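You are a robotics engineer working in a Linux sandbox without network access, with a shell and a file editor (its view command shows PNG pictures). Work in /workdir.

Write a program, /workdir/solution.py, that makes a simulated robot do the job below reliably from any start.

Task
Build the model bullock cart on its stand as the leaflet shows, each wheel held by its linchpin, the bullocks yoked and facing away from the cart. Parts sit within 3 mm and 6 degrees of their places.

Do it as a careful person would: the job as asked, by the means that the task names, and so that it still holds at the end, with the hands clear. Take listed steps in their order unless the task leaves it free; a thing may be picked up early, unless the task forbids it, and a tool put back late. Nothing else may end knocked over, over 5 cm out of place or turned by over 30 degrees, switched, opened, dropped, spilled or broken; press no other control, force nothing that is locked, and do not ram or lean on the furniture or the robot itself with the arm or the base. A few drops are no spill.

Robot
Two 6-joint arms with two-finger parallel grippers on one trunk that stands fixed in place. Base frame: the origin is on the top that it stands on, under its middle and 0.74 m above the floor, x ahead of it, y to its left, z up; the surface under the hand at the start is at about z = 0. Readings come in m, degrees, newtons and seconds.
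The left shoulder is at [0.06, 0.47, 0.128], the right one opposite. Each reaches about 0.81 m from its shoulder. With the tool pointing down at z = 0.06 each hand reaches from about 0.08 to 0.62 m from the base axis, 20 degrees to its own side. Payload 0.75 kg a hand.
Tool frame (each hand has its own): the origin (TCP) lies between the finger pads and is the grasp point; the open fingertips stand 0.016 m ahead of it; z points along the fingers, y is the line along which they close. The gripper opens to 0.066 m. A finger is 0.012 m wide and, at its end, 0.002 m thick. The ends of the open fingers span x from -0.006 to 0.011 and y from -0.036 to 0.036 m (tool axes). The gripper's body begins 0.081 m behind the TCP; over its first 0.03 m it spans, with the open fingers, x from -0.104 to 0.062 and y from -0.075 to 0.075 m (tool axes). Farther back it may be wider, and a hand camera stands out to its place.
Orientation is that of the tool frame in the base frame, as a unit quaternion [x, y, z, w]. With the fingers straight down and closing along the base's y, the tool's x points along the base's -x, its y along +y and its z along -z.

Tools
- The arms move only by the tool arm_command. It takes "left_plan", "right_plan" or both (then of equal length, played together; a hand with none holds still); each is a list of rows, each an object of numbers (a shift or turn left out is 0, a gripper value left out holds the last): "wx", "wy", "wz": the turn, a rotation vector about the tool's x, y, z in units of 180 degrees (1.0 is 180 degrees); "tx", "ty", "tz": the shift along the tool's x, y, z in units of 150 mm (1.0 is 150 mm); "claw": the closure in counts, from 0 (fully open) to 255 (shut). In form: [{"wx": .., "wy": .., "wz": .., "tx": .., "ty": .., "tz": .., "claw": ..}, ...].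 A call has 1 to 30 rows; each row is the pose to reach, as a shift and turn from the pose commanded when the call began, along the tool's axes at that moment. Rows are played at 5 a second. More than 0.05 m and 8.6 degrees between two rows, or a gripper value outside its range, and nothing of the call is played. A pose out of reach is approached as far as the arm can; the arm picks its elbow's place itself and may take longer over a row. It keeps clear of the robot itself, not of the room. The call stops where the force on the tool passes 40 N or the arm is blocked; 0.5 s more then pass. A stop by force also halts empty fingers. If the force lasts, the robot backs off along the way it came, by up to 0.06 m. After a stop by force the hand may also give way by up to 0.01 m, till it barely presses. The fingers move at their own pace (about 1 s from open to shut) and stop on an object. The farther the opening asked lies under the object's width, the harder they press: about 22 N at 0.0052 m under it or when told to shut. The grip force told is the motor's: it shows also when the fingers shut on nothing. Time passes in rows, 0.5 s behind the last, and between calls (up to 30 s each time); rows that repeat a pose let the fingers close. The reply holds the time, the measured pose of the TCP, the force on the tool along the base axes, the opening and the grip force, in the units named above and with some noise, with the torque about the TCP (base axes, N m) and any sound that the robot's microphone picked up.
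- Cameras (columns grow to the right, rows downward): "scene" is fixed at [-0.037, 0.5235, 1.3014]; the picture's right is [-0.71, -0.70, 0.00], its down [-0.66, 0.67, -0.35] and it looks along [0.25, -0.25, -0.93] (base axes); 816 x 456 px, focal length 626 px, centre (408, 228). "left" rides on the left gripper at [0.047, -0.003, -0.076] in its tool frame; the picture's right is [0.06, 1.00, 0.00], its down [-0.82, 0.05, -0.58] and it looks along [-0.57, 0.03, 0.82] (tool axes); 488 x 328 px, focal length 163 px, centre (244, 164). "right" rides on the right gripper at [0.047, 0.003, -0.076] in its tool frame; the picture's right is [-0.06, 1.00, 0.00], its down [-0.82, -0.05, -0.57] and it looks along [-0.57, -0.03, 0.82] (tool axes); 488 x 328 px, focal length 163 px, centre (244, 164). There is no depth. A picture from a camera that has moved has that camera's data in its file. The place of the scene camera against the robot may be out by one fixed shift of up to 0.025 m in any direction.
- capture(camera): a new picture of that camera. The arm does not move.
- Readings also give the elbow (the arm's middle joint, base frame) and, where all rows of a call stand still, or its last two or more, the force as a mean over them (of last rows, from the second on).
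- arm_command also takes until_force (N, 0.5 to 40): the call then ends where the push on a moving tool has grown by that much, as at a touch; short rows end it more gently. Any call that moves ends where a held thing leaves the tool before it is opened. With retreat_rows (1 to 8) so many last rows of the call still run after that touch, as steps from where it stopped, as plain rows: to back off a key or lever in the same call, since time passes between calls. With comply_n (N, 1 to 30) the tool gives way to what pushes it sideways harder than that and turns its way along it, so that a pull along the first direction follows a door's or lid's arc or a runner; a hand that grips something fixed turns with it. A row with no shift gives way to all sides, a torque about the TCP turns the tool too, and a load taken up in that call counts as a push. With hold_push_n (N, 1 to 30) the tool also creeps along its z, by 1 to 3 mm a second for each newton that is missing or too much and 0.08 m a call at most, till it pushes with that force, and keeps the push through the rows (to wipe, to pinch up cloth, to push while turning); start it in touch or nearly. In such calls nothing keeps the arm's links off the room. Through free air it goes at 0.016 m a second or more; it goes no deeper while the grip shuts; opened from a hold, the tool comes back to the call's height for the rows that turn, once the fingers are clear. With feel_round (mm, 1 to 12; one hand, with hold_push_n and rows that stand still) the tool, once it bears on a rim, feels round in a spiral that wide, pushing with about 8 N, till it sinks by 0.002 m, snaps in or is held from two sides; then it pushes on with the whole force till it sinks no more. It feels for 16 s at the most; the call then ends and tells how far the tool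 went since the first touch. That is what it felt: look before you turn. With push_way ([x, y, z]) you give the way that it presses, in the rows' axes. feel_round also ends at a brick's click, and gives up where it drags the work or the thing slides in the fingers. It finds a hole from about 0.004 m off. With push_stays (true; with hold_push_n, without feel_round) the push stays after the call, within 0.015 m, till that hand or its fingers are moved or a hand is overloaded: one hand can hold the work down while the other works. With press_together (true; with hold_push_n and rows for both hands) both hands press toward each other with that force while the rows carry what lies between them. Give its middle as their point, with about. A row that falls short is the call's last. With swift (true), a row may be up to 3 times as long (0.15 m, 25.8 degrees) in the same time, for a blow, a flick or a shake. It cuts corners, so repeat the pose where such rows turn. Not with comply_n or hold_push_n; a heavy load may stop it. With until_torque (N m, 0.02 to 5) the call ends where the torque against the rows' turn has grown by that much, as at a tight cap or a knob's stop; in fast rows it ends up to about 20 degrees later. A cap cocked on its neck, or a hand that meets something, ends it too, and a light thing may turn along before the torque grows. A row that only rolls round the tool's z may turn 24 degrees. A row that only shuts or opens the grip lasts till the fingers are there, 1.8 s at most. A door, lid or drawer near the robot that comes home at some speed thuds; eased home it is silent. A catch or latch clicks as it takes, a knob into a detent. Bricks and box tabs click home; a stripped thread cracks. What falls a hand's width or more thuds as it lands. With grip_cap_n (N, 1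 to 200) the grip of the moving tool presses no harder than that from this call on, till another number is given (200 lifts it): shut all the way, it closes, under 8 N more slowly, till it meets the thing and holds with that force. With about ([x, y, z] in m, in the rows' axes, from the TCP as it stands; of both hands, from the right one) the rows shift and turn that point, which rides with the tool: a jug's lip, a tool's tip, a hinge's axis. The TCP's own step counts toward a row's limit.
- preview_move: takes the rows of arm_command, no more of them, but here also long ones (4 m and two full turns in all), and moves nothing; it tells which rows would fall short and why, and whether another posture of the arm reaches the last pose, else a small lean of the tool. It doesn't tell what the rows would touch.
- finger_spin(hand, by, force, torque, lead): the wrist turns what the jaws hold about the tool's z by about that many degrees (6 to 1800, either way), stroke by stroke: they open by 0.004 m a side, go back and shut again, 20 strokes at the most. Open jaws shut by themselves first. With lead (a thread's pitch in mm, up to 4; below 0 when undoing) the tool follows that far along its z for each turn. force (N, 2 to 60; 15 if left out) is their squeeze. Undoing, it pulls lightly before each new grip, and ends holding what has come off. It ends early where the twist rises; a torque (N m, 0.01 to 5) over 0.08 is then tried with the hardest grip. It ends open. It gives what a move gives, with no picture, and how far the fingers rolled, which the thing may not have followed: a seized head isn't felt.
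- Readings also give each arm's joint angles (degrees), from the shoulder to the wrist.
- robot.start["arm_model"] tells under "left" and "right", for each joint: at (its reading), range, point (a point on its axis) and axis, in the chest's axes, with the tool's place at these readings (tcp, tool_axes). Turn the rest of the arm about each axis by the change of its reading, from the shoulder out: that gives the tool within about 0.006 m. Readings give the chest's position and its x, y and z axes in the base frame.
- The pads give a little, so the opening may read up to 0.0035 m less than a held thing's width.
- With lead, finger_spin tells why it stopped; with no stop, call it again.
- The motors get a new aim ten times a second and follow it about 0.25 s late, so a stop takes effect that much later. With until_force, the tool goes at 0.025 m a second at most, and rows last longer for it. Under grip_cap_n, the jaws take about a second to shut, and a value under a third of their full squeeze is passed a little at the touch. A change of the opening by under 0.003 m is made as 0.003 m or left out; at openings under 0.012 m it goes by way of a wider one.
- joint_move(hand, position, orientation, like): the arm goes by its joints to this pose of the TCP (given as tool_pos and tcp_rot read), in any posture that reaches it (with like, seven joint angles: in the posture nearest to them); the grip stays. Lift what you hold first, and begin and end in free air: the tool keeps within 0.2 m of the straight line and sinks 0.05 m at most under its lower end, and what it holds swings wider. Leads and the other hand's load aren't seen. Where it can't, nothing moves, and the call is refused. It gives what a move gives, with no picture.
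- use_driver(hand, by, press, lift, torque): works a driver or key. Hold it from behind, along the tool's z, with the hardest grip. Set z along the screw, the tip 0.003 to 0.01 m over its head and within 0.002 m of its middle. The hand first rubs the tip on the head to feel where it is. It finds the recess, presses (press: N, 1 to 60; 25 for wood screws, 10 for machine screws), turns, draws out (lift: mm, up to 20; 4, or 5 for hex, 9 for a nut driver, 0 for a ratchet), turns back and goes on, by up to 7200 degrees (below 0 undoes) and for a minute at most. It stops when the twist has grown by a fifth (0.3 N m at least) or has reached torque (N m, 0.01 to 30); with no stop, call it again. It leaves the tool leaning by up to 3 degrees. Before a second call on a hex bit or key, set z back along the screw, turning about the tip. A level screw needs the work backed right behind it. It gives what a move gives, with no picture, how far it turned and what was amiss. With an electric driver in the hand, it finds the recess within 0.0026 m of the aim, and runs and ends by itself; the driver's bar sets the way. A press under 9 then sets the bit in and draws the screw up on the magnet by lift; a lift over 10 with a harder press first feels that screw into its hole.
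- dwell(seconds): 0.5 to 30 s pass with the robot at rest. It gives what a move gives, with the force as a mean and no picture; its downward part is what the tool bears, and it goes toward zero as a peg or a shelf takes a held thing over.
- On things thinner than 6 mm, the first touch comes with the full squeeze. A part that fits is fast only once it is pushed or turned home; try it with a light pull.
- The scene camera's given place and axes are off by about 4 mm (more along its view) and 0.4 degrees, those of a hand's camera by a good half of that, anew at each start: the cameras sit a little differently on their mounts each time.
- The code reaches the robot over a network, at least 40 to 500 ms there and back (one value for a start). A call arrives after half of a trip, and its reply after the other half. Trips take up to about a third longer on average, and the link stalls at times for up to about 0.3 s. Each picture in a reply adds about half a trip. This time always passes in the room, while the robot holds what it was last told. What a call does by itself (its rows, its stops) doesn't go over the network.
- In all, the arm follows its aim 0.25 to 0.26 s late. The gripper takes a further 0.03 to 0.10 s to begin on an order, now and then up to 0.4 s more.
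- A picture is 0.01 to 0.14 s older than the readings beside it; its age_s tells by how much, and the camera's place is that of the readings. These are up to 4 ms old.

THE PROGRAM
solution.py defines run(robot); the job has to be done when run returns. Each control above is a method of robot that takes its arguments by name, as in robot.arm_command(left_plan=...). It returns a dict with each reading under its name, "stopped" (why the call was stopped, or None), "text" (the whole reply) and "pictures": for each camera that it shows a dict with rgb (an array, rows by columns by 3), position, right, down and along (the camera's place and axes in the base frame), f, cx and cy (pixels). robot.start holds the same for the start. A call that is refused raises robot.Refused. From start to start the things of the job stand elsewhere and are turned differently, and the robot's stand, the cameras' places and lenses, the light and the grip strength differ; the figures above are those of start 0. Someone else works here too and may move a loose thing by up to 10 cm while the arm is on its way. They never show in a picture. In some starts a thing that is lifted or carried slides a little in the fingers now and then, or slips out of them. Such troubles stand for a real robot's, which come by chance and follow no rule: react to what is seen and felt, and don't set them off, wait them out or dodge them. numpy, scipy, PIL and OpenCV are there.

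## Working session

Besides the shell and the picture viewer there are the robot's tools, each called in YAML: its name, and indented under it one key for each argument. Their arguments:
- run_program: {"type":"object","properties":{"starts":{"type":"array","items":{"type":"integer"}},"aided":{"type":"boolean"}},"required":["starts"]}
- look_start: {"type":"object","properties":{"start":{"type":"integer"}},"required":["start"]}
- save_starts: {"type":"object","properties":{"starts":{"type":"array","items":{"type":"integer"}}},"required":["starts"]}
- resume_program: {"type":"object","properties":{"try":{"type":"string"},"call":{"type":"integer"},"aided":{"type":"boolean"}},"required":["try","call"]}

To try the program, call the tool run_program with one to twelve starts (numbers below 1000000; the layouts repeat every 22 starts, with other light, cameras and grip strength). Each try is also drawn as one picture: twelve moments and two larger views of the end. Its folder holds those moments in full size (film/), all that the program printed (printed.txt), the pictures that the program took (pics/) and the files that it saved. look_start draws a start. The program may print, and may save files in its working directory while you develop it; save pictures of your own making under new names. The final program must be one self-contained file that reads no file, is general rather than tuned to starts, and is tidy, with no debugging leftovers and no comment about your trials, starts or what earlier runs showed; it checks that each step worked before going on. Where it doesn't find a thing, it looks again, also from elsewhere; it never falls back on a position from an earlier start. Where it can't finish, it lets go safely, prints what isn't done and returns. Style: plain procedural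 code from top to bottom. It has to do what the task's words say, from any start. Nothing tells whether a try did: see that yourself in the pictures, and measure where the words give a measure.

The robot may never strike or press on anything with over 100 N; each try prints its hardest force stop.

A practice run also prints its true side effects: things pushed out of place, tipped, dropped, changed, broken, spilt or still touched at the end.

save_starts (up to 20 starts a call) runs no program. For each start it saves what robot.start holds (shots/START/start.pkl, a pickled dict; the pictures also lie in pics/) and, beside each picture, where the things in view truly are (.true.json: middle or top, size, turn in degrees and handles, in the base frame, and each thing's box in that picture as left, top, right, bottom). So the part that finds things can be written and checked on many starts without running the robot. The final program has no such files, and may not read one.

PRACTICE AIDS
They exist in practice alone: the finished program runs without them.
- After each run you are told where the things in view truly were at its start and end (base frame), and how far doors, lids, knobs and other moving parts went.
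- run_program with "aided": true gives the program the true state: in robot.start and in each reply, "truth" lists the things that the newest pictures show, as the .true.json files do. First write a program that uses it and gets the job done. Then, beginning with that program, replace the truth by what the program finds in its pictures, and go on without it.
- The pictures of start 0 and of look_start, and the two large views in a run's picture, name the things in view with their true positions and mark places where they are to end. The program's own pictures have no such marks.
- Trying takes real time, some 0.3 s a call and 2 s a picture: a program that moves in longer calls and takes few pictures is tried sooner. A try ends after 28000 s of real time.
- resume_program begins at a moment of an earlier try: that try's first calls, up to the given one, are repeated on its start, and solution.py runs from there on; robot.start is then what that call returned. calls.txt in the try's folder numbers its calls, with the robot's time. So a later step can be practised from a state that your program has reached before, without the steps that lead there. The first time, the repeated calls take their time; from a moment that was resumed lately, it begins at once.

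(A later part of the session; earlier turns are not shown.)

```bash
cd /workdir; cat src/p5_motion.py src/p6_looking.py
```

```text
# ---------------------------------------------------------------- room and reach

# The robot's trunk stops each waist at the side where it stands.
LIMITS = {"left": np.array([[-75, -95, -58, -165, 14, -170], [150, 64, 84, 165, 121, 170]]) * DEG,
          "right": np.array([[-150, -95, -58, -165, 14, -170], [75, 64, 84, 165, 121, 170]]) * DEG}
ROOMY, CLUTTER = 25 * MM, 60 * MM


def strain(arm, tools):
    """A cost for each tool pose that grows near the arm's limits and is infinite beyond them."""
    q = joints_at(arm.side, tools) - arm.offsets
    spare = np.minimum(q - LIMITS[arm.side][0], LIMITS[arm.side][1] - q)
    cost = 0.6 * np.exp(-np.maximum(spare, 0) / (8 * DEG)).sum(-1) + 0.15 * q[..., 3] ** 2
    return np.where((spare < 0).any(-1), np.inf, cost)


def moved(pose, cover):
    return np.c_[apply(pose, cover[:, :3]), cover[:, 3]]


def link_balls(side, q):
    """Balls along the upper arm and the forearm."""
    points = linkage(side, q)[1]
    middles = np.vstack([np.linspace(points[1], points[2], 9)[3:], np.linspace(points[2], points[4], 9)])
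    return np.c_[middles, np.full(len(middles), 38 * MM)]


def load_balls(arm, gap=None):
    """Balls that cover the hand and what it holds, in the tool's frame."""
    hand = hand_balls(arm.gap if gap is None else gap)
    return np.vstack([hand, moved(arm.held.pose, arm.held.cover)]) if arm.held else hand


def obstacles(but=None, arm=None):
    """A search tree over the things that no hand holds, the arms' bases and an arm with its next poses."""
    covers = [moved(place_of(body), body.cover) for body in world.things
              if body.known and body is not but and body.parent not in world.arms]
    covers += [moved(frame(shoulder * (1, 1, 0)), BASE_BALLS) for shoulder in SHOULDER.values()]
    points = [cover[:, :3] for cover in covers]
    if arm:
        links = link_balls(arm.side, arm.joints + arm.offsets)
        shell = surface_points(egg((0, 0, 0), (38, 38, 38)), 15) * MM
        points.append((links[:, None, :3] + shell).reshape(-1, 3))
        points += [apply(tool, load_balls(arm)[:, :3]) for tool in [place_of(arm)] + arm.bound_for]
    return cKDTree(np.vstack(points), balanced_tree=False, compact_nodes=False)


def clearances(tree, poses, cover, floor=0.0, clutter=-1.0):
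    """How far, up to ROOMY, some balls are at each pose from the obstacles, a floor and clutter beside the boards."""
    points = cover[:, :3] @ poses[..., :3, :3].swapaxes(-1, -2) + poses[..., None, :3, 3]
    apart = tree.query(points, distance_upper_bound=ROOMY + cover[:, 3].max())[0]
    beside = (points[..., 1] < world.span[0]) | (points[..., 1] > world.span[1])
    height = points[..., 2] - np.where(beside, max(floor, clutter), floor)
    return np.minimum(np.minimum(apart, height) - cover[:, 3], ROOMY)


def room(tree, poses, cover, floor=0.0):
    """The least clearance at each pose for a move that need not go near anything."""
    return clearances(tree, poses, cover, max(floor, world.floor), CLUTTER).min(-1)


# ---------------------------------------------------------------- moving an arm
# A soft joint droops under its load and trails its command by some slack. It stops at the same
# place again only if it arrives the same way, so fine moves end with a run-up of the joints.

RUN_UP = np.array([1.0, 2.0, 1.6, 1.8, 1.8, 1.8]) * DEG
SHOULDER_ONLY = np.eye(6)[1]
FULL_GAP = 66 * MM


class Setback(Exception):
    """A step that did not work out and may be tried again."""


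class Defeat(Exception):
    """Something that keeps the job from being finished."""


def softness(arm, q):
    """Each joint's droop and slack in this posture, from the levers of the hand and the elbow."""
    tool, points, directions = linkage(arm.side, q)
    levers = (np.cross(apply(tool, -0.12 * Z) - points, -Z) * directions).sum(1)
    elbow = np.cross(points[2] - points[1], -Z) @ directions[1]
    droop = levers * (0, 1.97, 1.46, 5.3, 2.4, 0) + 1.04 * elbow * SHOULDER_ONLY
    slack = abs(levers) * (0, 1.72, 0.2, 1.2, 0.4, 0) + (0.125, 0.01, 0.34, 0.134, 0.19, 0.18)
    return droop * DEG, slack * DEG


def take_readings(reply):
    for arm in world.arms:
        axes = Rotation.from_quat(reply[arm.side + "_tcp_rot"]).as_matrix()
        joints = joints_at(arm.side, frame(reply[arm.side + "_tool_pos"], axes))
        if abs(joints - arm.joints).max() > 0:
            set_joints(arm, joints)
        arm.gap = max(reply[arm.side + "_finger_gap"], 0)
        arm.form = hand_shape(arm.gap)


def plan_for(arm, path, gap):
    """The argument that takes an arm through some commanded joint angles."""
    back = inv(tool_at(arm.side, arm.command))
    claw = {} if gap is None else {"claw": int(np.clip(round(255 * (1 - gap / FULL_GAP)), 0, 255))}
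    twists = [to_twist(back @ tool_at(arm.side, q)) / np.repeat([0.15, np.pi], 3) for q in path]
    return {arm.side + "_plan": [dict(zip(("tx", "ty", "tz", "wx", "wy", "wz"), t.tolist()), **claw) for t in twists]}


def play(arm, corners, gap=None):
    """Commands a row, or more for a long step, for each set of joint angles. Tells whether all were played."""
    path = [q for a, b in zip([arm.command, *corners], corners) for q in steps_between(arm, a, b, 0.04, 7.7 * DEG)]
    for first in range(0, len(path), 30):
        piece = path[first:first + 30]
        try:
            reply = world.robot.arm_command(**plan_for(arm, piece, gap))
        except world.robot.Refused:
            return False
        take_readings(reply)
        arm.command = piece[-1]
        if reply["stopped"] or "out of reach" in reply["text"]:
            renew_command(arm)
            return False
    return True


def renew_command(arm):
    """Commands the arm anew, in absolute terms, to about where it is."""
    arm.command = command_for(arm, arm.joints)
    tool = tool_at(arm.side, arm.command)
    with suppress(world.robot.Refused):
        take_readings(world.robot.joint_move(hand=arm.side, position=tool[:3, 3].tolist(),
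                                             orientation=Rotation.from_matrix(tool[:3, :3]).as_quat().tolist()))


def readings_for(arm, tool):
    """The joint readings at which the tool truly has this pose."""
    return joints_at(arm.side, tool @ inv(arm.pose)) - arm.offsets


def command_for(arm, readings, ways=0):
    """The command at which the joints stop at these readings when they arrive in these directions."""
    droop, slack = softness(arm, np.reshape(readings, (-1, 6))[-1])
    return readings - droop - arm.lag.mean(0) + ways * (slack + (arm.lag[1] - arm.lag[0]) / 2)


def allowed(arm, tool, gap):
    """Asks the robot whether it would let the hand have this pose."""
    path = [command_for(arm, readings_for(arm, tool))]
    return "no clear posture" not in world.robot.preview_move(**plan_for(arm, path, gap))["text"]


def set_gap(arm, gap):
    """Works the fingers, with the arm no longer pushing in any direction."""
    play(arm, [command_for(arm, arm.joints)] * 4, gap)


def tools_along(arm, path):
    return np.array([tool_at(arm.side, q + arm.offsets) for q in path])


def steps_between(arm, start, end, length, angle):
    """Joint angles from start (left out) to end, in tool steps of about this length and angle at most."""
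    tools = tools_along(arm, np.linspace(start, end, 9))
    steps = np.array([to_twist(inv(a) @ b) for a, b in zip(tools, tools[1:])])
    count = 8 * max(norm(steps[:, :3], axis=1).max() / length, norm(steps[:, 3:], axis=1).max() / angle)
    return list(np.linspace(start, end, int(count) + 2)[1:])


def route_is_clear(arm, tree, corners):
    """Whether a path keeps clear; near its ends it may be as tight as they are."""
    if np.isinf(strain(arm, tools_along(arm, corners[1:]))).any():
        return False
    path = corners[:1] + [q for a, b in zip(corners, corners[1:]) for q in steps_between(arm, a, b, 0.015, 5 * DEG)]
    tools, cover = tools_along(arm, path), load_balls(arm)
    from_ends = norm(tools[:, None, :3, 3] - tools[[0, -1], :3, 3], axis=2)
    for floors in ((), (world.floor, CLUTTER)):
        clear = clearances(tree, tools, cover, *floors).min(-1)
        if (clear < np.minimum((clear[[0, -1]] - 3 * MM + 0.15 * from_ends).min(1), 18 * MM)).any():
            return False
    return room(tree, frame(), np.vstack([link_balls(arm.side, q + arm.offsets) for q in path[1::3]])) > 0


def travel(arm, tool):
    """Goes to a pose round the obstacles, to within the joints' slack."""
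    tree, chance = obstacles(arm=arm.other), world.chance
    here, goal = place_of(arm), readings_for(arm, tool)
    for attempt in range(60):
        corners = [arm.joints]
        for end in (here, tool)[:2 * (attempt > 0)]:
            aside = chance.normal(size=3) * 0.03 * (attempt > 8) - end[:3, 2] * 0.04 * (attempt % 2 == 0)
            corners.append(readings_for(arm, frame(aside + Z * 0.018 * (attempt % 9 + 1)) @ end))
        if attempt > 20:
            corners.insert(2, readings_for(arm, arm.home) + chance.normal(size=6) * 0.15)
        corners = corners[:1] + list(np.clip(corners[1:] + [goal], *(LIMITS[arm.side] + [[1e-4], [-1e-4]])))
        if route_is_clear(arm, tree, corners[:-1] + [goal]):
            break
    else:
        raise Setback("no clear way for the %s arm" % arm.side)
    arm.lag = arm.lag * np.exp(-abs(goal - arm.joints).max() / (25 * DEG))
    path = [arm.command]
    for corner in corners[1:]:
        path += steps_between(arm, path[-1], command_for(arm, corner), 0.03 if arm.held else 0.04, 7.5 * DEG)
        path.append(path[-1])
    if not play(arm, path[1:]):
        raise Setback("the %s arm was stopped on its way" % arm.side)


def park(arm):
    if norm(place_of(arm)[:3, 3] - arm.home[:3, 3]) > 0.03:
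        travel(arm, arm.home)
        renew_command(arm)


def travel_to_any(arm, tools):
    for tool in tools:
        with suppress(Setback):
            travel(arm, tool)
            return True
    return False


def line_between(arm, start, end, step=5 * MM):
    """Joint readings along a straight line of tool poses. Joints that would hardly turn are kept still."""
    twist = to_twist(inv(start) @ end)
    parts = np.linspace(0, 1, int(max(norm(twist[:3]) / step, norm(twist[3:]) / (3 * DEG))) + 2)
    line = np.array([readings_for(arm, start @ from_twist(twist * part)) for part in parts])
    return np.where(np.ptp(line, axis=0) < 0.12 * DEG, line[-1], line)


def follow(arm, line):
    """Moves along a line of readings, taking up the slack of each joint just before it is to turn."""
    ways = np.sign(np.diff(line, axis=0))
    commands = list(command_for(arm, line, np.vstack([ways, ways[-1]])))
    return play(arm, commands + commands[-1:])


def shift(arm, way):
    """Moves the hand straight by a short way in the base frame."""
    here = place_of(arm)
    return follow(arm, line_between(arm, here, frame(way) @ here))


def dip(arm, tool):
    """The turn of the shoulder alone that lowers the tool by a millimetre."""
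    return SHOULDER_ONLY * MM / norm((tool[:3, 3] - SHOULDER[arm.side])[:2])


def off_line(arm, line, points, along, joints=None):
    """How far some points of the hand are from the end of a line, with a weight for the way along it."""
    joints = arm.joints if joints is None else joints
    here, before, end = (apply(tool_at(arm.side, q), points) for q in (joints, line[-2], line[-1]))
    way = unit(end - before)
    return norm(here - end - (1 - along) * way * ((here - end) * way).sum(1, keepdims=True), axis=1).max()


def settle(arm, line, points, along, tolerance, rounds=8):
    """Runs up along a line of readings, and again, until some points of the hand end within the tolerance."""
    still, slack = np.ptp(line, axis=0) == 0, softness(arm, line[-1])[1]
    ways = np.where(still, 1, np.sign(line[-1] - line[-2]))
    for attempt in range(rounds):
        shares = [off_line(arm, line, points, along, line[-1] + error) for error in np.diag(arm.joints - line[-1])]
        again = ~still | (np.array(shares) > 0.4 * tolerance)
        aims = command_for(arm, line, ways)
        aims[2:] -= 0.7 * slack * still
        path = steps_between(arm, arm.command, aims[0] - ways * 2 * slack, 0.015, 6 * DEG)
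        path += [aims[0] - ways * RUN_UP * part for part in (1, 1, 0.5)] + list(aims) + [aims[-1]]
        if not play(arm, np.where(again, path, arm.command)):
            raise Setback("the %s arm was stopped near its goal" % arm.side)
        error = np.clip(arm.joints - line[-1], -1.5 * DEG, 1.5 * DEG) * again
        arm.lag = arm.lag + error / (1 + 0.7 * attempt) * np.where([ways > 0, ways < 0], 1, 0.7)
        note("settle", attempt, off_line(arm, line, points, along) / MM, (arm.joints - line[-1]) / DEG, ways * again)
        if off_line(arm, line, points, along) < tolerance * (1 + 0.12 * attempt):
            break
        if attempt > 1 and off_line(arm, line, points, along) > 3.5 * MM:
            raise Setback("something is in the way of the %s hand" % arm.side)


# ---------------------------------------------------------------- looking

MOUNTS = {"left": from_twist([0.04705, -0.0027, -0.0752, -0.48996, -0.46076, 1.45931]),
          "right": from_twist([0.04705, 0.0028, -0.0766, -0.46829, -0.49793, 1.57509])}
CLEAR_RAY = unit(np.array([-0.2, 0, 1]))


def upright(x, y, z, heading=0):
    """A tool pose with the fingers down."""
    return frame((x, y, z)) @ turn(Z, heading * DEG) @ turn(Y, np.pi)


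def set_up(robot):
    world.robot, world.chance, world.doubt = robot, np.random.default_rng(1), np.zeros((0, 0))
    world.bodies, world.things, world.arms = [], [], []
    world.floor, world.span = 0, (-1, 1)
    for side, s in zip(SHOULDER, SIDES):
        arm = new_body(side, None, frame(), WOBBLE)
        arm.side, arm.held, arm.bound_for, arm.home = side, None, [], upright(0.27, 0.42 * s, 0.2)
        arm.joints, arm.offsets, arm.lag = np.zeros(6), np.zeros(6), np.zeros((2, 6))
        arm.offset_slot = new_states(np.diag((np.array([1.5, 1, 1, 4, 1.2, 1.5]) * DEG) ** 2))
        arm.camera = new_body(side + " camera", None, MOUNTS[side], spread(2, 0.3), arm)
        world.arms.append(arm)
    take_readings(robot.start)
    for arm, other in zip(world.arms, world.arms[::-1]):
        arm.other = other
        renew_command(arm)
        arm.lens = as_picture(arm, robot.start["pictures"][arm.side])


def new_thing(name, form, twins=(frame(),), rests=[(0, 0, 0)]):
    body = new_body(name, form, frame(), spread(1, 1))
    body.known, body.cover, body.twins = False, skin(form), np.array(twins)
    body.rests = resting_poses(form, body.twins, rests)
    world.things.append(body)
    return body


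def put(body, pose, doubt):
    """Forgets where a thing was and takes it to be at this pose, with a doubt given in the base's axes."""
    world.doubt[body.slot], world.doubt[:, body.slot] = 0, 0
    body.pose, body.parent, body.known = pose, None, True
    loosen(body, own_doubt(body, doubt, frame(middle_of(body))))


def postures():
    return [(arm.joints, arm.form) for arm in world.arms]


def as_picture(arm, shot):
    rgb = shot["rgb"].astype(np.float32)
    return Record(arm=arm, postures=postures(), rgb=rgb, light=(rgb / 255) ** 2.2, f=shot["f"],
                  centre=np.array([shot["cx"], shot["cy"]]) - 0.5)


def take_picture(arm):
    return as_picture(arm, world.robot.capture(camera=arm.side)["pictures"][arm.side])


def own_hand(arm):
    """The hand as it blocks the view of its own camera."""
    return arm.form, inv(arm.camera.pose)


def middle_of(body):
    return apply(place_of(body), body.form.middle)


def share_in_view(picture, body):
    """The share of a body that is in the picture and not behind the fingers."""
    points = apply(relative(picture.arm.camera, body)[0], body.cover[::7, :3])
    return (in_frame(picture, pixels(picture, points)) & ~hidden(*own_hand(picture.arm), points)).mean()


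SLID, JOGGED, SLIPPED = spread((2.5, 2.5, 0), (0, 0, 1.2)), spread(1.5, 3), spread((1.3, 0.4, 1.3), (1.3, 4, 1.3))


def likely_shift(body):
    """The doubt of a body that was disturbed. A held one mostly slides down between the pads."""
    if body.parent in world.arms:
        tool = place_of(body.parent)
        down = np.r_[tool[2, :3] * (1, 0, 1) * 2 * MM, 0, 0, 0]
        return own_doubt(body, SLIPPED + np.outer(down, down), tool @ frame((TIP - 5 * Z) * MM))
    return own_doubt(body, SLID if body is world.stand else JOGGED, frame(middle_of(body)))


def disturb(body, size):
    loosen(body, likely_shift(body) * size**2)


def is_sound(fit):
    return bool(fit.count >= 15 and fit.support > 0.5 and fit.evidence > -0.1 and fit.surprise < 45)


def see(picture, body, widenings=(0, 1, 3.5)):
    """Fits a body, farther afield while the fit is poor, and takes the best fit in. None: it is not in view."""
    best, extra = None, 0
    for wider in widenings:
        fit = fit_body(picture, body, likely_shift(body) * wider**2)
        if fit and (not best or fit.score > best.score + 0.025 + 0.4 / len(fit.edges.uv) ** 0.5):
            best, extra = fit, likely_shift(body) * wider**2
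        if not best or best.merit > 0.72:
            break
    good = best and is_sound(best)
    log_fit(picture, body, best, good, extra)
    if good:
        loosen(body, extra)
        take_fit(picture, body, best)
        body.misses = 0
    elif best and best.edges.weight.sum() > 40:
        body.misses += 1
    return good


def placed_picture(arm, body):
    """A new picture for a body, with the camera placed by the landmarks and by the hand that holds the body."""
    picture = take_picture(arm)
    for mark in world.landmarks + [world.bed] * world.bed.done:
        if mark.known and mark is not body:
            see(picture, mark, (0,) if mark.form is BOARD else (0, 1, 3.5))
    if body is arm.other.held:
        see(picture, arm.other, (0,))
    return picture


def look(arm, body):
    return see(placed_picture(arm, body), body)


def views_of(arm, point, distances, steepest, flattest):
    """Tool poses, the easiest first, from which the camera looks past the fingers at a point."""
    chance, count = world.chance, 2500
    angles = np.c_[chance.uniform(0, 360, count), 180 - chance.uniform(steepest, flattest, count),
                   chance.uniform(0, 360, count)]
    tools = np.tile(frame(), (count, 1, 1))
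    tools[:, :3, :3] = Rotation.from_euler("ZYZ", angles, degrees=True).as_matrix()
    seen_at = arm.camera.pose[:3, 3] + CLEAR_RAY * chance.uniform(*distances, (count, 1))
    tools[:, :3, 3] = point - (tools[:, :3, :3] @ seen_at[..., None])[..., 0]
    costs = strain(arm, tools) + 0.25 * abs(joints_at(arm.side, tools) - arm.joints).max(1)
    costs[norm((tools[:, :3, 3] - SHOULDER[arm.side])[:, :2], axis=1) < 0.17] = np.inf
    order = np.argsort(costs)[:min(200, np.isfinite(costs).sum())]
    tree = obstacles(arm=arm.other if arm.other.held else None)
    order = order[room(tree, tools[order], load_balls(arm), 0.02) > 16 * MM]
    return tools[order], costs[order]


def view_gain(arm, tool, body, ahead):
    """How much a picture from this pose would tell of a body, once that and its holder have moved ahead."""
    view = inv(tool @ arm.camera.pose)
    others = [other for other in world.things if other.known and other is not body]
    blockers = [own_hand(arm)] + [(other.form, view @ place_of(other)) for other in others]
    if arm.other.held:
        blockers.append((arm.other.form, view @ ahead @ place_of(arm.other)))
    edges = outline(arm.lens, body.form, view @ ahead @ place_of(body), blockers)
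    weight = edges.weight.copy()
    for other in set(others) & set(world.parts) - {getattr(body, "base", None)}:
        weight[hidden(other.form, view @ place_of(other), edges.points * 3)] *= 0.15
    doubt = world.doubt[body.slot, body.slot] + 0.03 * likely_shift(body)
    return np.linalg.slogdet(np.eye(6) + 5 * doubt @ (edges.slope.T * weight) @ edges.slope)[1]


def good_views(arm, body, distances, ahead=frame()):
    """The tool poses from which an empty hand's camera would learn most about a body."""
    tools, costs = (column[:45] for column in views_of(arm, apply(ahead, middle_of(body)), distances, 10, 100))
    gains = np.array([view_gain(arm, tool, body, ahead) for tool in tools])
    useful = np.flatnonzero(gains > 2)
    note("views", arm.side, body.name, len(useful), len(tools), float(gains.max(initial=0)), distances)
    return tools[useful[np.argsort(1.5 * costs[useful] - gains[useful])[:3]]]


def free_arms(point):
    """The arms that hold nothing, the nearest to a point first."""
    return sorted((arm for arm in world.arms if not arm.held), key=lambda arm: norm(point - SHOULDER[arm.side]))


def view_of(body):
    """A picture of a body from a good place, if a free hand can get to one."""
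    near = 0.1 + 0.5 * body.form.radius
    for distances, arm in itertools.product(((near, near + 0.06), (0.2, 0.3)), free_arms(middle_of(body))):
        tools = good_views(arm, body, distances)
        if len(tools) and not arm.other.held:
            park(arm.other)
        if travel_to_any(arm, tools):
            return placed_picture(arm, body)
    return None


def inspect(body):
    """Looks at a body from a good place. Tells whether it was seen."""
    picture = view_of(body)
    return picture and see(picture, body)


def vagueness(body, base, points):
    """The largest standard deviation of some points of a body against a base."""
    slopes = [adjoint(frame(-point))[:3] @ relative(base, body)[1] for point in points]
    return max(np.linalg.eigvalsh(slope @ world.doubt @ slope.T)[-1] for slope in slopes) ** 0.5
```

```bash
cd /workdir; cat src/p7_planning.py src/p9_job.py
```

```text
# ---------------------------------------------------------------- the parts and how they may be held


def grips(point, closing, toward, width, leans, depth, cost=0.0, spare=14):
    """Ways to pinch a point, so far behind the fingertips, with the tool leaning about the closing line."""
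    found = []
    for lean, s in itertools.product(leans, SIDES):
        ahead = apply(turn(closing, lean * DEG), toward)
        axes = np.c_[np.cross(s * closing, ahead), s * closing, ahead]
        tool = frame(np.array(point) * MM, axes) @ frame((depth * Z - TIP) * MM)
        found.append(Record(tool=tool, width=width * MM, spare=spare * MM, cost=cost))
    return found


def opening(grip):
    return min(grip.width + grip.spare, FULL_GAP)


ROUND = [turn(Z, angle * DEG) for angle in range(0, 360, 15)]
HALF_TURN = [frame(), turn(Z, np.pi)]
UP, OVER = (0, 0, 0), (90, 0, 0)
LEANS = range(-60, 61, 15)

# twins: turns after which a part looks the same. rests: turns (degrees) in which it may lie.
# feet: points that enter its seat first. depth: how far they go in. tolerance: how well they are aimed.
# hover: from how far above the seat it is lowered. All in millimetres.
KINDS = {
    "wheel": Record(
        twins=ROUND + [turn(Y, np.pi) @ spin for spin in ROUND], rests=[UP, OVER],
        feet=[(0, 0, 0)], depth=35.5, tolerance=0.7, hover=0,
        grips=grips((0, 36.5, 0), Z, -Y, 5.2, [0], 23.5, 0, 17) + grips((0, 0, 7), Y, -Z, 20.5, [0], 3, 1.5, 10)),
    "pin": Record(
        twins=ROUND, rests=[UP, OVER], feet=[(0, 0, 0)], depth=12.5, tolerance=0.3, hover=38,
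        grips=grips((0, 0, 29), Y, -Z, 11.5, [0, 15, 30], 6, 0, 10) + grips((0, 0, 29), Y, -Z, 11.5, [45, 55], 3, 0.5, 9)
        + grips((0, 0, 29), Y, -Z, 11.5, [70, 90, 105], 3, 0.3, 8) + grips((0, 0, 14), Y, -Z, 5.5, [70, 90, 110], 3.5, 0.5, 8)
        + [grip for x in (-2.5, 0, 2.5) for grip in grips((x, 0, 18.5), Z, Y, 37, [0], 3, 1.0 + abs(x) / 8, 10)]),
    "bullock": Record(
        twins=[frame()], rests=[UP, OVER, (-90, 0, 0)], feet=[(-30, 0, 0), (30, 0, 0)], depth=8, tolerance=0.27, hover=15,
        grips=grips((-8, 0, 52), Y, -Z, 25.5, LEANS, 6) + grips((10, 0, 52), Y, -Z, 23, [0, 15, 30, 45, 60], 5, 0.7)
        + grips((-18, 0, 52), Y, -Z, 23, [0, -15, -30, -45, -60], 5, 0.7)
        + [grip for s in SIDES for grip in grips((-8, 0, 52), unit(Y + 0.25 * s * Z), unit(0.25 * s * Y - Z), 26,
                                                 range(-30, 31, 15), 8, 0.8)
           + grips((-8, 0, 52), Z, s * Y, 33, [-20, 0, 20], 5, 1.5) + grips((0, 0, 4), X, s * Y, 59, [0], 4, 2)]),
    "bed": Record(
        twins=[frame()], rests=[UP, (180, 0, 0)], feet=[(x, 0, 0) for x in PEGS_X], depth=11.5, tolerance=0.45, hover=22,
        grips=grips((-14, 0, 7), Y, -Z, 56, LEANS, 5) + grips((25, 0, 7), Y, -Z, 11.8, [0, 30, 60], 5, 1.5)
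        + grips((-45, 0, 5), Y, Z, 56, [0], 4, 1)),
    "rail": Record(
        twins=HALF_TURN, rests=[UP, OVER], feet=[(-42, 0, 0), (42, 0, 0)], depth=8, tolerance=0.27, hover=15,
        grips=[grip for x in (0, 13, 26, 38) for grip in grips((x, 0, 40), Y, -Z, 4.7, LEANS, 9, x / 50)]
        + [grip for x in (-25, 25) for grip in grips((x, 0, 21.4), Z, Y, 42.5, [0], 1, 1, 10)]),
    "doll": Record(
        twins=ROUND, rests=[UP, OVER], feet=[(0, 0, 0)], depth=8, tolerance=0.5, hover=15,
        grips=grips((0, 0, 21), Y, -Z, 14, [0, 15, 30, 45, 60], 4) + grips((0, 0, 18), Y, -Z, 14, [75, 90], 3.5, 0.3)
        + grips((0, 0, 7), Y, -Z, 14, [90, 110], 3.5, 0.5)),
    "yoke": Record(
        twins=HALF_TURN + [frame(10 * MM * Z) @ turn(axis, np.pi) for axis in (X, Y)], rests=[UP, (0, 90, 0)],
        feet=[(0, 0, 0)], depth=14, tolerance=0.45, hover=15,
        grips=grips((0, 0, 6), X, -Z, 13, [0, 15, 30, 45], 4) + grips((0, 25, 6), X, -Z, 13, LEANS, 4, 0.5)
        + grips((0, 30, 5), Z, X, 10, [-30, 0, 30], 4, 1)),
}


def new_part(name, kind, form, base, place, way=Z):
    """A part with its seat on a base; way is the direction in which it would come off."""
    part = new_thing(name, form, KINDS[kind].twins, KINDS[kind].rests)
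    part.kind, part.base, part.way, part.done, part.tries = KINDS[kind], base, way, False, 0
    part.seat = frame(np.array(place) * MM) @ turn(X, np.pi / 2 if kind == "wheel" else 0)
    part.feet, part.depth, part.tolerance = np.array(part.kind.feet) * MM, part.kind.depth * MM, part.kind.tolerance * MM
    part.blind = np.array([blindness(part, grip) for grip in part.kind.grips])
    return part


def blindness(part, grip):
    """A cost for a grip with which the hand's own camera cannot tell where the part's feet are."""
    arm = world.arms[0]
    view = inv(grip.tool @ arm.camera.pose)
    slope = outline(arm.lens, part.form, view, [(hand_shape(grip.width), inv(arm.camera.pose))]).slope
    carry = adjoint(grip.tool @ frame(TIP * MM))
    doubt = inv(inv(carry @ SLIPPED @ carry.T) + slope.T @ slope / (1 + len(slope) / 50))
    feet = [adjoint(frame(-foot))[:2] for foot in part.feet]
    return 0.8 * np.log1p(max(np.trace(foot @ doubt @ foot.T) for foot in feet) ** 0.5 / part.tolerance)


def list_things():
    """The things of the job; the parts come in the leaflet's order."""
    stand, world.leaflet = new_thing("stand", STAND), new_thing("leaflet", LEAFLET)
    world.landmarks = [stand, new_thing("first board", BOARD, HALF_TURN), new_thing("second board", BOARD, HALF_TURN)]
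    sides = (("left", 1), ("right", -1))
    parts = [new_part(side + " wheel", "wheel", WHEEL, stand, (AXLE_X, 44.3 * s, AXLE_Z), s * Y) for side, s in sides]
    parts += [new_part(side + " linchpin", "pin", PIN, stand, (AXLE_X, PIN_Y * s, 50.5)) for side, s in sides]
    parts += [new_part(coat + " bullock", "bullock", bullock(coat), stand, (72, y, 8))
              for coat, y in (("white", -32), ("black", 32))]
    bed = new_part("bed", "bed", BED, stand, (0, 0, 68))
    parts += [bed] + [new_part(side + " rail", "rail", RAIL, bed, (-75, 22 * s, 4)) for side, s in sides]
    parts += [new_part("doll", "doll", DOLL, bed, (-14, 0, 4)), new_part("yoke", "yoke", YOKE, bed, (YOKE_X, 0, 12))]
    world.stand, world.bed, world.parts = stand, bed, parts


def nearest_seat(part):
    pose, seats = relative(part.base, part)[0], part.seat @ part.twins
    return seats[(seats[:, :3, :3] * pose[:3, :3]).sum((1, 2)).argmax()]


def misfit(part):
    """How far a part is out of its seat along its way and across it, and by what angle it is turned."""
    pose, seat = relative(part.base, part)[0], nearest_seat(part)
    off = apply(pose, part.form.middle) - apply(seat, part.form.middle)
    turned = to_twist(inv(seat) @ pose)[3:]
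    out = off @ part.way
    return out, norm(off - out * part.way), norm(turned[:2] if len(part.twins) >= len(ROUND) else turned)


def is_seated(part):
    out, across, angle = misfit(part)
    return bool(max(abs(out), across) < 2.2 * MM and angle < max(4.8 * DEG, 3 * MM / part.form.radius))


def is_on_axle(part):
    out, across, _ = misfit(part)
    return part.way[2] == 0 and abs(out) < part.depth - 3 * MM and across < 4 * MM


# ---------------------------------------------------------------- planning

STAND_OFF, LET_GO, PASS_COST = 18 * MM, 7 * MM, 2.5


def crowding(clear, least):
    """A cost for balls that are close to something; infinite if one is closer than least."""
    cost = np.log1p(np.exp(-np.maximum(clear, 0) / (1.5 * MM)).sum(-1) / 4)
    return np.where(clear.min(-1) < least, np.inf, cost)


def cheapest(costs, count):
    return np.argsort(costs)[:min(count, np.isfinite(costs).sum())]


def reach_costs(arm, tree, tools, gap, way):
    """For each of some tool poses, what it costs to have the hand there and to leave along a way."""
    cover, costs = hand_balls(gap), np.full(len(tools), np.inf)
    rough = np.maximum(strain(arm, tools), strain(arm, frame(way) @ tools)) + 1 + tools[:, 2, 2]
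    best = cheapest(rough, 300)
    best = best[cheapest(rough[best] + crowding(clearances(tree, tools[best], cover[::7]), 0.5 * MM), 10)]
    costs[best] = rough[best]
    for part, least, weight in ((0, 0.5 * MM, 1), (0.2, 1 * MM, 0.4), (0.5, 1.2 * MM, 0.4), (1, 1.2 * MM, 0.4)):
        best = best[np.isfinite(costs[best])]
        costs[best] += weight * crowding(clearances(tree, frame(way * part) @ tools[best], cover), least)
    return costs


def seat_costs(arm, part, grip, tree):
    base = place_of(part.base)
    way = base[:3, :3] @ part.way * (part.depth + STAND_OFF)
    return grip.cost + reach_costs(arm, tree, base @ part.seat @ part.twins @ grip.tool, grip.width + LET_GO, way)


@lru_cache(200)
def pass_costs(kind, give):
    """For each grip and twin, what it costs to take a part from a hand that has the grip give."""
    tree = cKDTree(hand_balls(give.width + LET_GO)[:, :3])
    costs = np.full((len(kind.grips), len(kind.twins)), np.inf)
    for row, take in zip(costs, kind.grips):
        tools = inv(give.tool) @ np.array(kind.twins) @ take.tool
        apart = tools[:, 2, 2] < np.cos(55 * DEG)
        if apart.any():
            clear = clearances(tree, tools[apart], hand_balls(opening(take))[::2], -9)
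            clear[:, -len(PALM_BALLS) // 2:] -= 12 * MM
            row[apart] = PASS_COST + take.cost + crowding(clear, 2.5 * MM) + 0.3 * abs(tools[apart, 2, 2] + 0.2)
    return costs


def costs_to_finish(part, passes):
    """For each arm and grip, the cost of seating the part after at most so many hand-overs."""
    tree, grips = obstacles(part), part.kind.grips
    costs = {arm: part.blind + [seat_costs(arm, part, grip, tree).min() for grip in grips] for arm in world.arms}
    for _ in range(passes):
        steps = np.array([pass_costs(part.kind, give).min(1) for give in grips])
        costs = {arm: np.minimum(costs[arm], (steps + costs[arm.other]).min(1)) for arm in world.arms}
    return costs


def vary(costs, part):
    """After failures, the choice is left more and more to chance."""
    return costs + world.chance.uniform(0, min(0.5 * part.tries, 2), np.shape(costs))


def grip_like(grip, tool):
    return Record(tool=tool, width=grip.width, spare=grip.spare, cost=grip.cost)


def pick_options(arm, part, grip, skews, tree, way):
    """The costs of a grip on each twin, true or a little askew; the part turns to fit as the fingers shut."""
    most, pivot = min(12 * DEG, 4 * MM / grip.width), frame((TIP - 3 * Z) * MM)
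    turns = world.chance.uniform(-1, 1, (1 + skews, 3)) * (most, 8 * DEG, most)
    turns[0] = 0
    tools = np.vstack([part.twins @ grip.tool @ pivot @ from_twist(np.r_[0, 0, 0, t]) @ inv(pivot) for t in turns])
    costs = reach_costs(arm, tree, place_of(part) @ tools, opening(grip), way) + grip.cost
    costs = vary(costs + np.repeat(norm(turns, axis=1), len(part.twins)) / (12 * DEG), part)
    return [(costs[k], grip_like(grip, tools[k])) for k in cheapest(costs, 10)]


def plan_pick(part, way):
    """The arm and the grip with which to take a part that lies still."""
    tree = obstacles()
    for passes, skews, limit in ((0, 0, PASS_COST + 2), (2, 12, np.inf)):
        finish = costs_to_finish(part, passes)
        options = [(cost + min(finish[arm][g], 15), arm, option, g, cost)
                   for arm in world.arms for g, grip in enumerate(part.kind.grips)
                   for cost, option in pick_options(arm, part, grip, skews, tree, way)]
        for k, (cost, arm, grip, g, own) in enumerate(sorted(options, key=lambda option: option[0])[:150]):
            inward = (SHOULDER[arm.side] - middle_of(part)) * (1, 1, 0)
            tool = frame(3 * MM * unit(inward)) @ place_of(part) @ grip.tool
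            if cost < limit and (norm(inward) > 0.21 or allowed(arm, tool, opening(grip))):
                note("plan", part.name, arm.side, g, "rank", k, len(options), own, cost, passes, tool[:3, 2])
                return arm, grip
    raise Setback("no way to take the " + part.name)


def grip_of(arm):
    return Record(tool=inv(arm.held.pose), width=arm.gap + 0.7 * MM, cost=0)


def plan_held(arm, part):
    """Either the pose in which to seat a held part, or else the grip with which the other hand is to take it."""
    grip = grip_of(arm)
    seats = vary(seat_costs(arm, part, grip, obstacles()) + blindness(part, grip), part)
    if seats.min() > PASS_COST + 2:
        passes = vary(pass_costs(part.kind, grip) + costs_to_finish(part, 2)[arm.other][:, None], part)
        g, t = np.unravel_index(passes.argmin(), passes.shape)
        note("held", seats.min(), passes.min(), g, t)
        if passes.min() < seats.min():
            return None, grip_like(part.kind.grips[g], part.twins[t] @ part.kind.grips[g].tool)
    if np.isinf(seats.min()):
        raise Setback("no way to seat the " + part.name)
    note("seat", arm.side, seats.min(), (place_of(part.base) @ part.seat @ part.twins[seats.argmin()] @ grip.tool)[:3, 2])
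    return part.seat @ part.twins[seats.argmin()], None


def meeting_places(giver, part, grip):
    """Poses of a held part, the best first, at which the other hand can take it with a grip."""
    count = 20000
    poses = np.tile(frame(), (count, 1, 1))
    poses[:, :3, :3] = Rotation.random(count, random_state=world.chance).as_matrix()
    poses[:, :3, 3] = world.chance.uniform((0.24, -0.08, 0.14), (0.38, 0.08, 0.22), (count, 3))
    gives, takes = poses @ inv(part.pose), poses @ grip.tool
    facing = (takes[:, 1, 2] - gives[:, 1, 2]) * np.sign(SHOULDER[giver.side][1])
    costs = strain(giver, gives) + strain(giver.other, takes) - facing + 0.5 * (gives[:, 2, 2] + takes[:, 2, 2])
    costs += 0.1 * abs(joints_at(giver.side, gives) - giver.joints).max(1)
    best, tree = cheapest(costs, 60), obstacles()
    clear = np.minimum(room(tree, gives[best], load_balls(giver), 0.05),
                       room(tree, takes[best], hand_balls(opening(grip)), 0.05))
    return poses[best[clear > 20 * MM]]


def resting_places(arm, part):
    """Tool poses, the best first, that would leave a held part lying on a free place on a board."""
    chance, tree, poses = world.chance, obstacles(), []
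    for _ in range(3000):
        spot = apply(place_of(chance.choice(world.landmarks[1:])), np.r_[chance.uniform(-0.08, 0.08, 2), 0.017])
        poses.append(frame(spot) @ turn(Z, chance.uniform(0, 7)) @ chance.choice(part.rests) @ chance.choice(part.twins))
    poses = np.array(poses)
    poses = poses[room(tree, frame(22 * MM * Z) @ poses, part.cover[::9]) > 20 * MM]
    tools = poses @ inv(part.pose)
    return tools[cheapest(reach_costs(arm, tree, tools, arm.gap + LET_GO, 30 * MM * Z), 3)]


# ---------------------------------------------------------------- the job


def advance(part):
    """Does the next thing that a part needs."""
    for arm in world.arms:
        if arm.held and arm.held is not part:
            set_down(arm)
    if world.stand.misses > 1:
        confirm(world.stand)
    if part.base is world.bed and world.bed.misses > 1:
        check(world.bed)
    elif part.parent in world.arms:
        goal, grip = plan_held(part.parent, part)
        if grip:
            hand_over(part.parent, part, grip)
        else:
            seat(part.parent, part, goal)
    else:
        confirm(part)
        if is_seated(part):
            attach(part, part.base)
            check(part)
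        if not part.done:
            pick(part)


def build():
    """Works through the parts in their order. After every third setback a part is laid down and taken anew."""
    for _ in range(250):
        part = next((part for part in world.parts if not part.done), None)
        if not part:
            return
        try:
            advance(part)
        except Setback as setback:
            say(setback)
            part.tries += 1
            if part.tries > 15:
                raise Defeat(setback) from None
            if part.tries % 3 == 0 and part.parent in world.arms:
                with suppress(Setback):
                    set_down(part.parent)
        checkpoint(part.name + " done" * part.done)
    raise Defeat("the work makes no headway")


def review():
    """Looks the whole cart over once more."""
    unsure = list(world.parts)
    for part in unsure:
        disturb(part, 0.5)
    for part in world.parts * 2:
        with suppress(Setback):
            picture = part in unsure and view_of(part)
            for other in list(unsure) if picture else []:
                if see(picture, other) and vagueness(other, other.base, [other.form.middle]) < 0.6 * MM and is_seated(other):
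                    unsure.remove(other)
    note("review", [part.name for part in unsure])
    for part in unsure:
        part.done = False


def run(robot):
    set_up(robot)
    list_things()
    try:
        survey()
        checkpoint("survey")
        for _ in range(3):
            build()
            review()
            if all(part.done for part in world.parts):
                break
    except (Setback, Defeat) as trouble:
        print("Stopped:", trouble)
    for arm in world.arms:
        with suppress(Setback):
            if arm.held:
                set_down(arm)
    for arm in world.arms * 2:
        with suppress(Setback):
            park(arm)
    left = [part.name for part in world.parts if not part.done]
    print("Not in place: " + ", ".join(left) if left else "The cart is built.")
```

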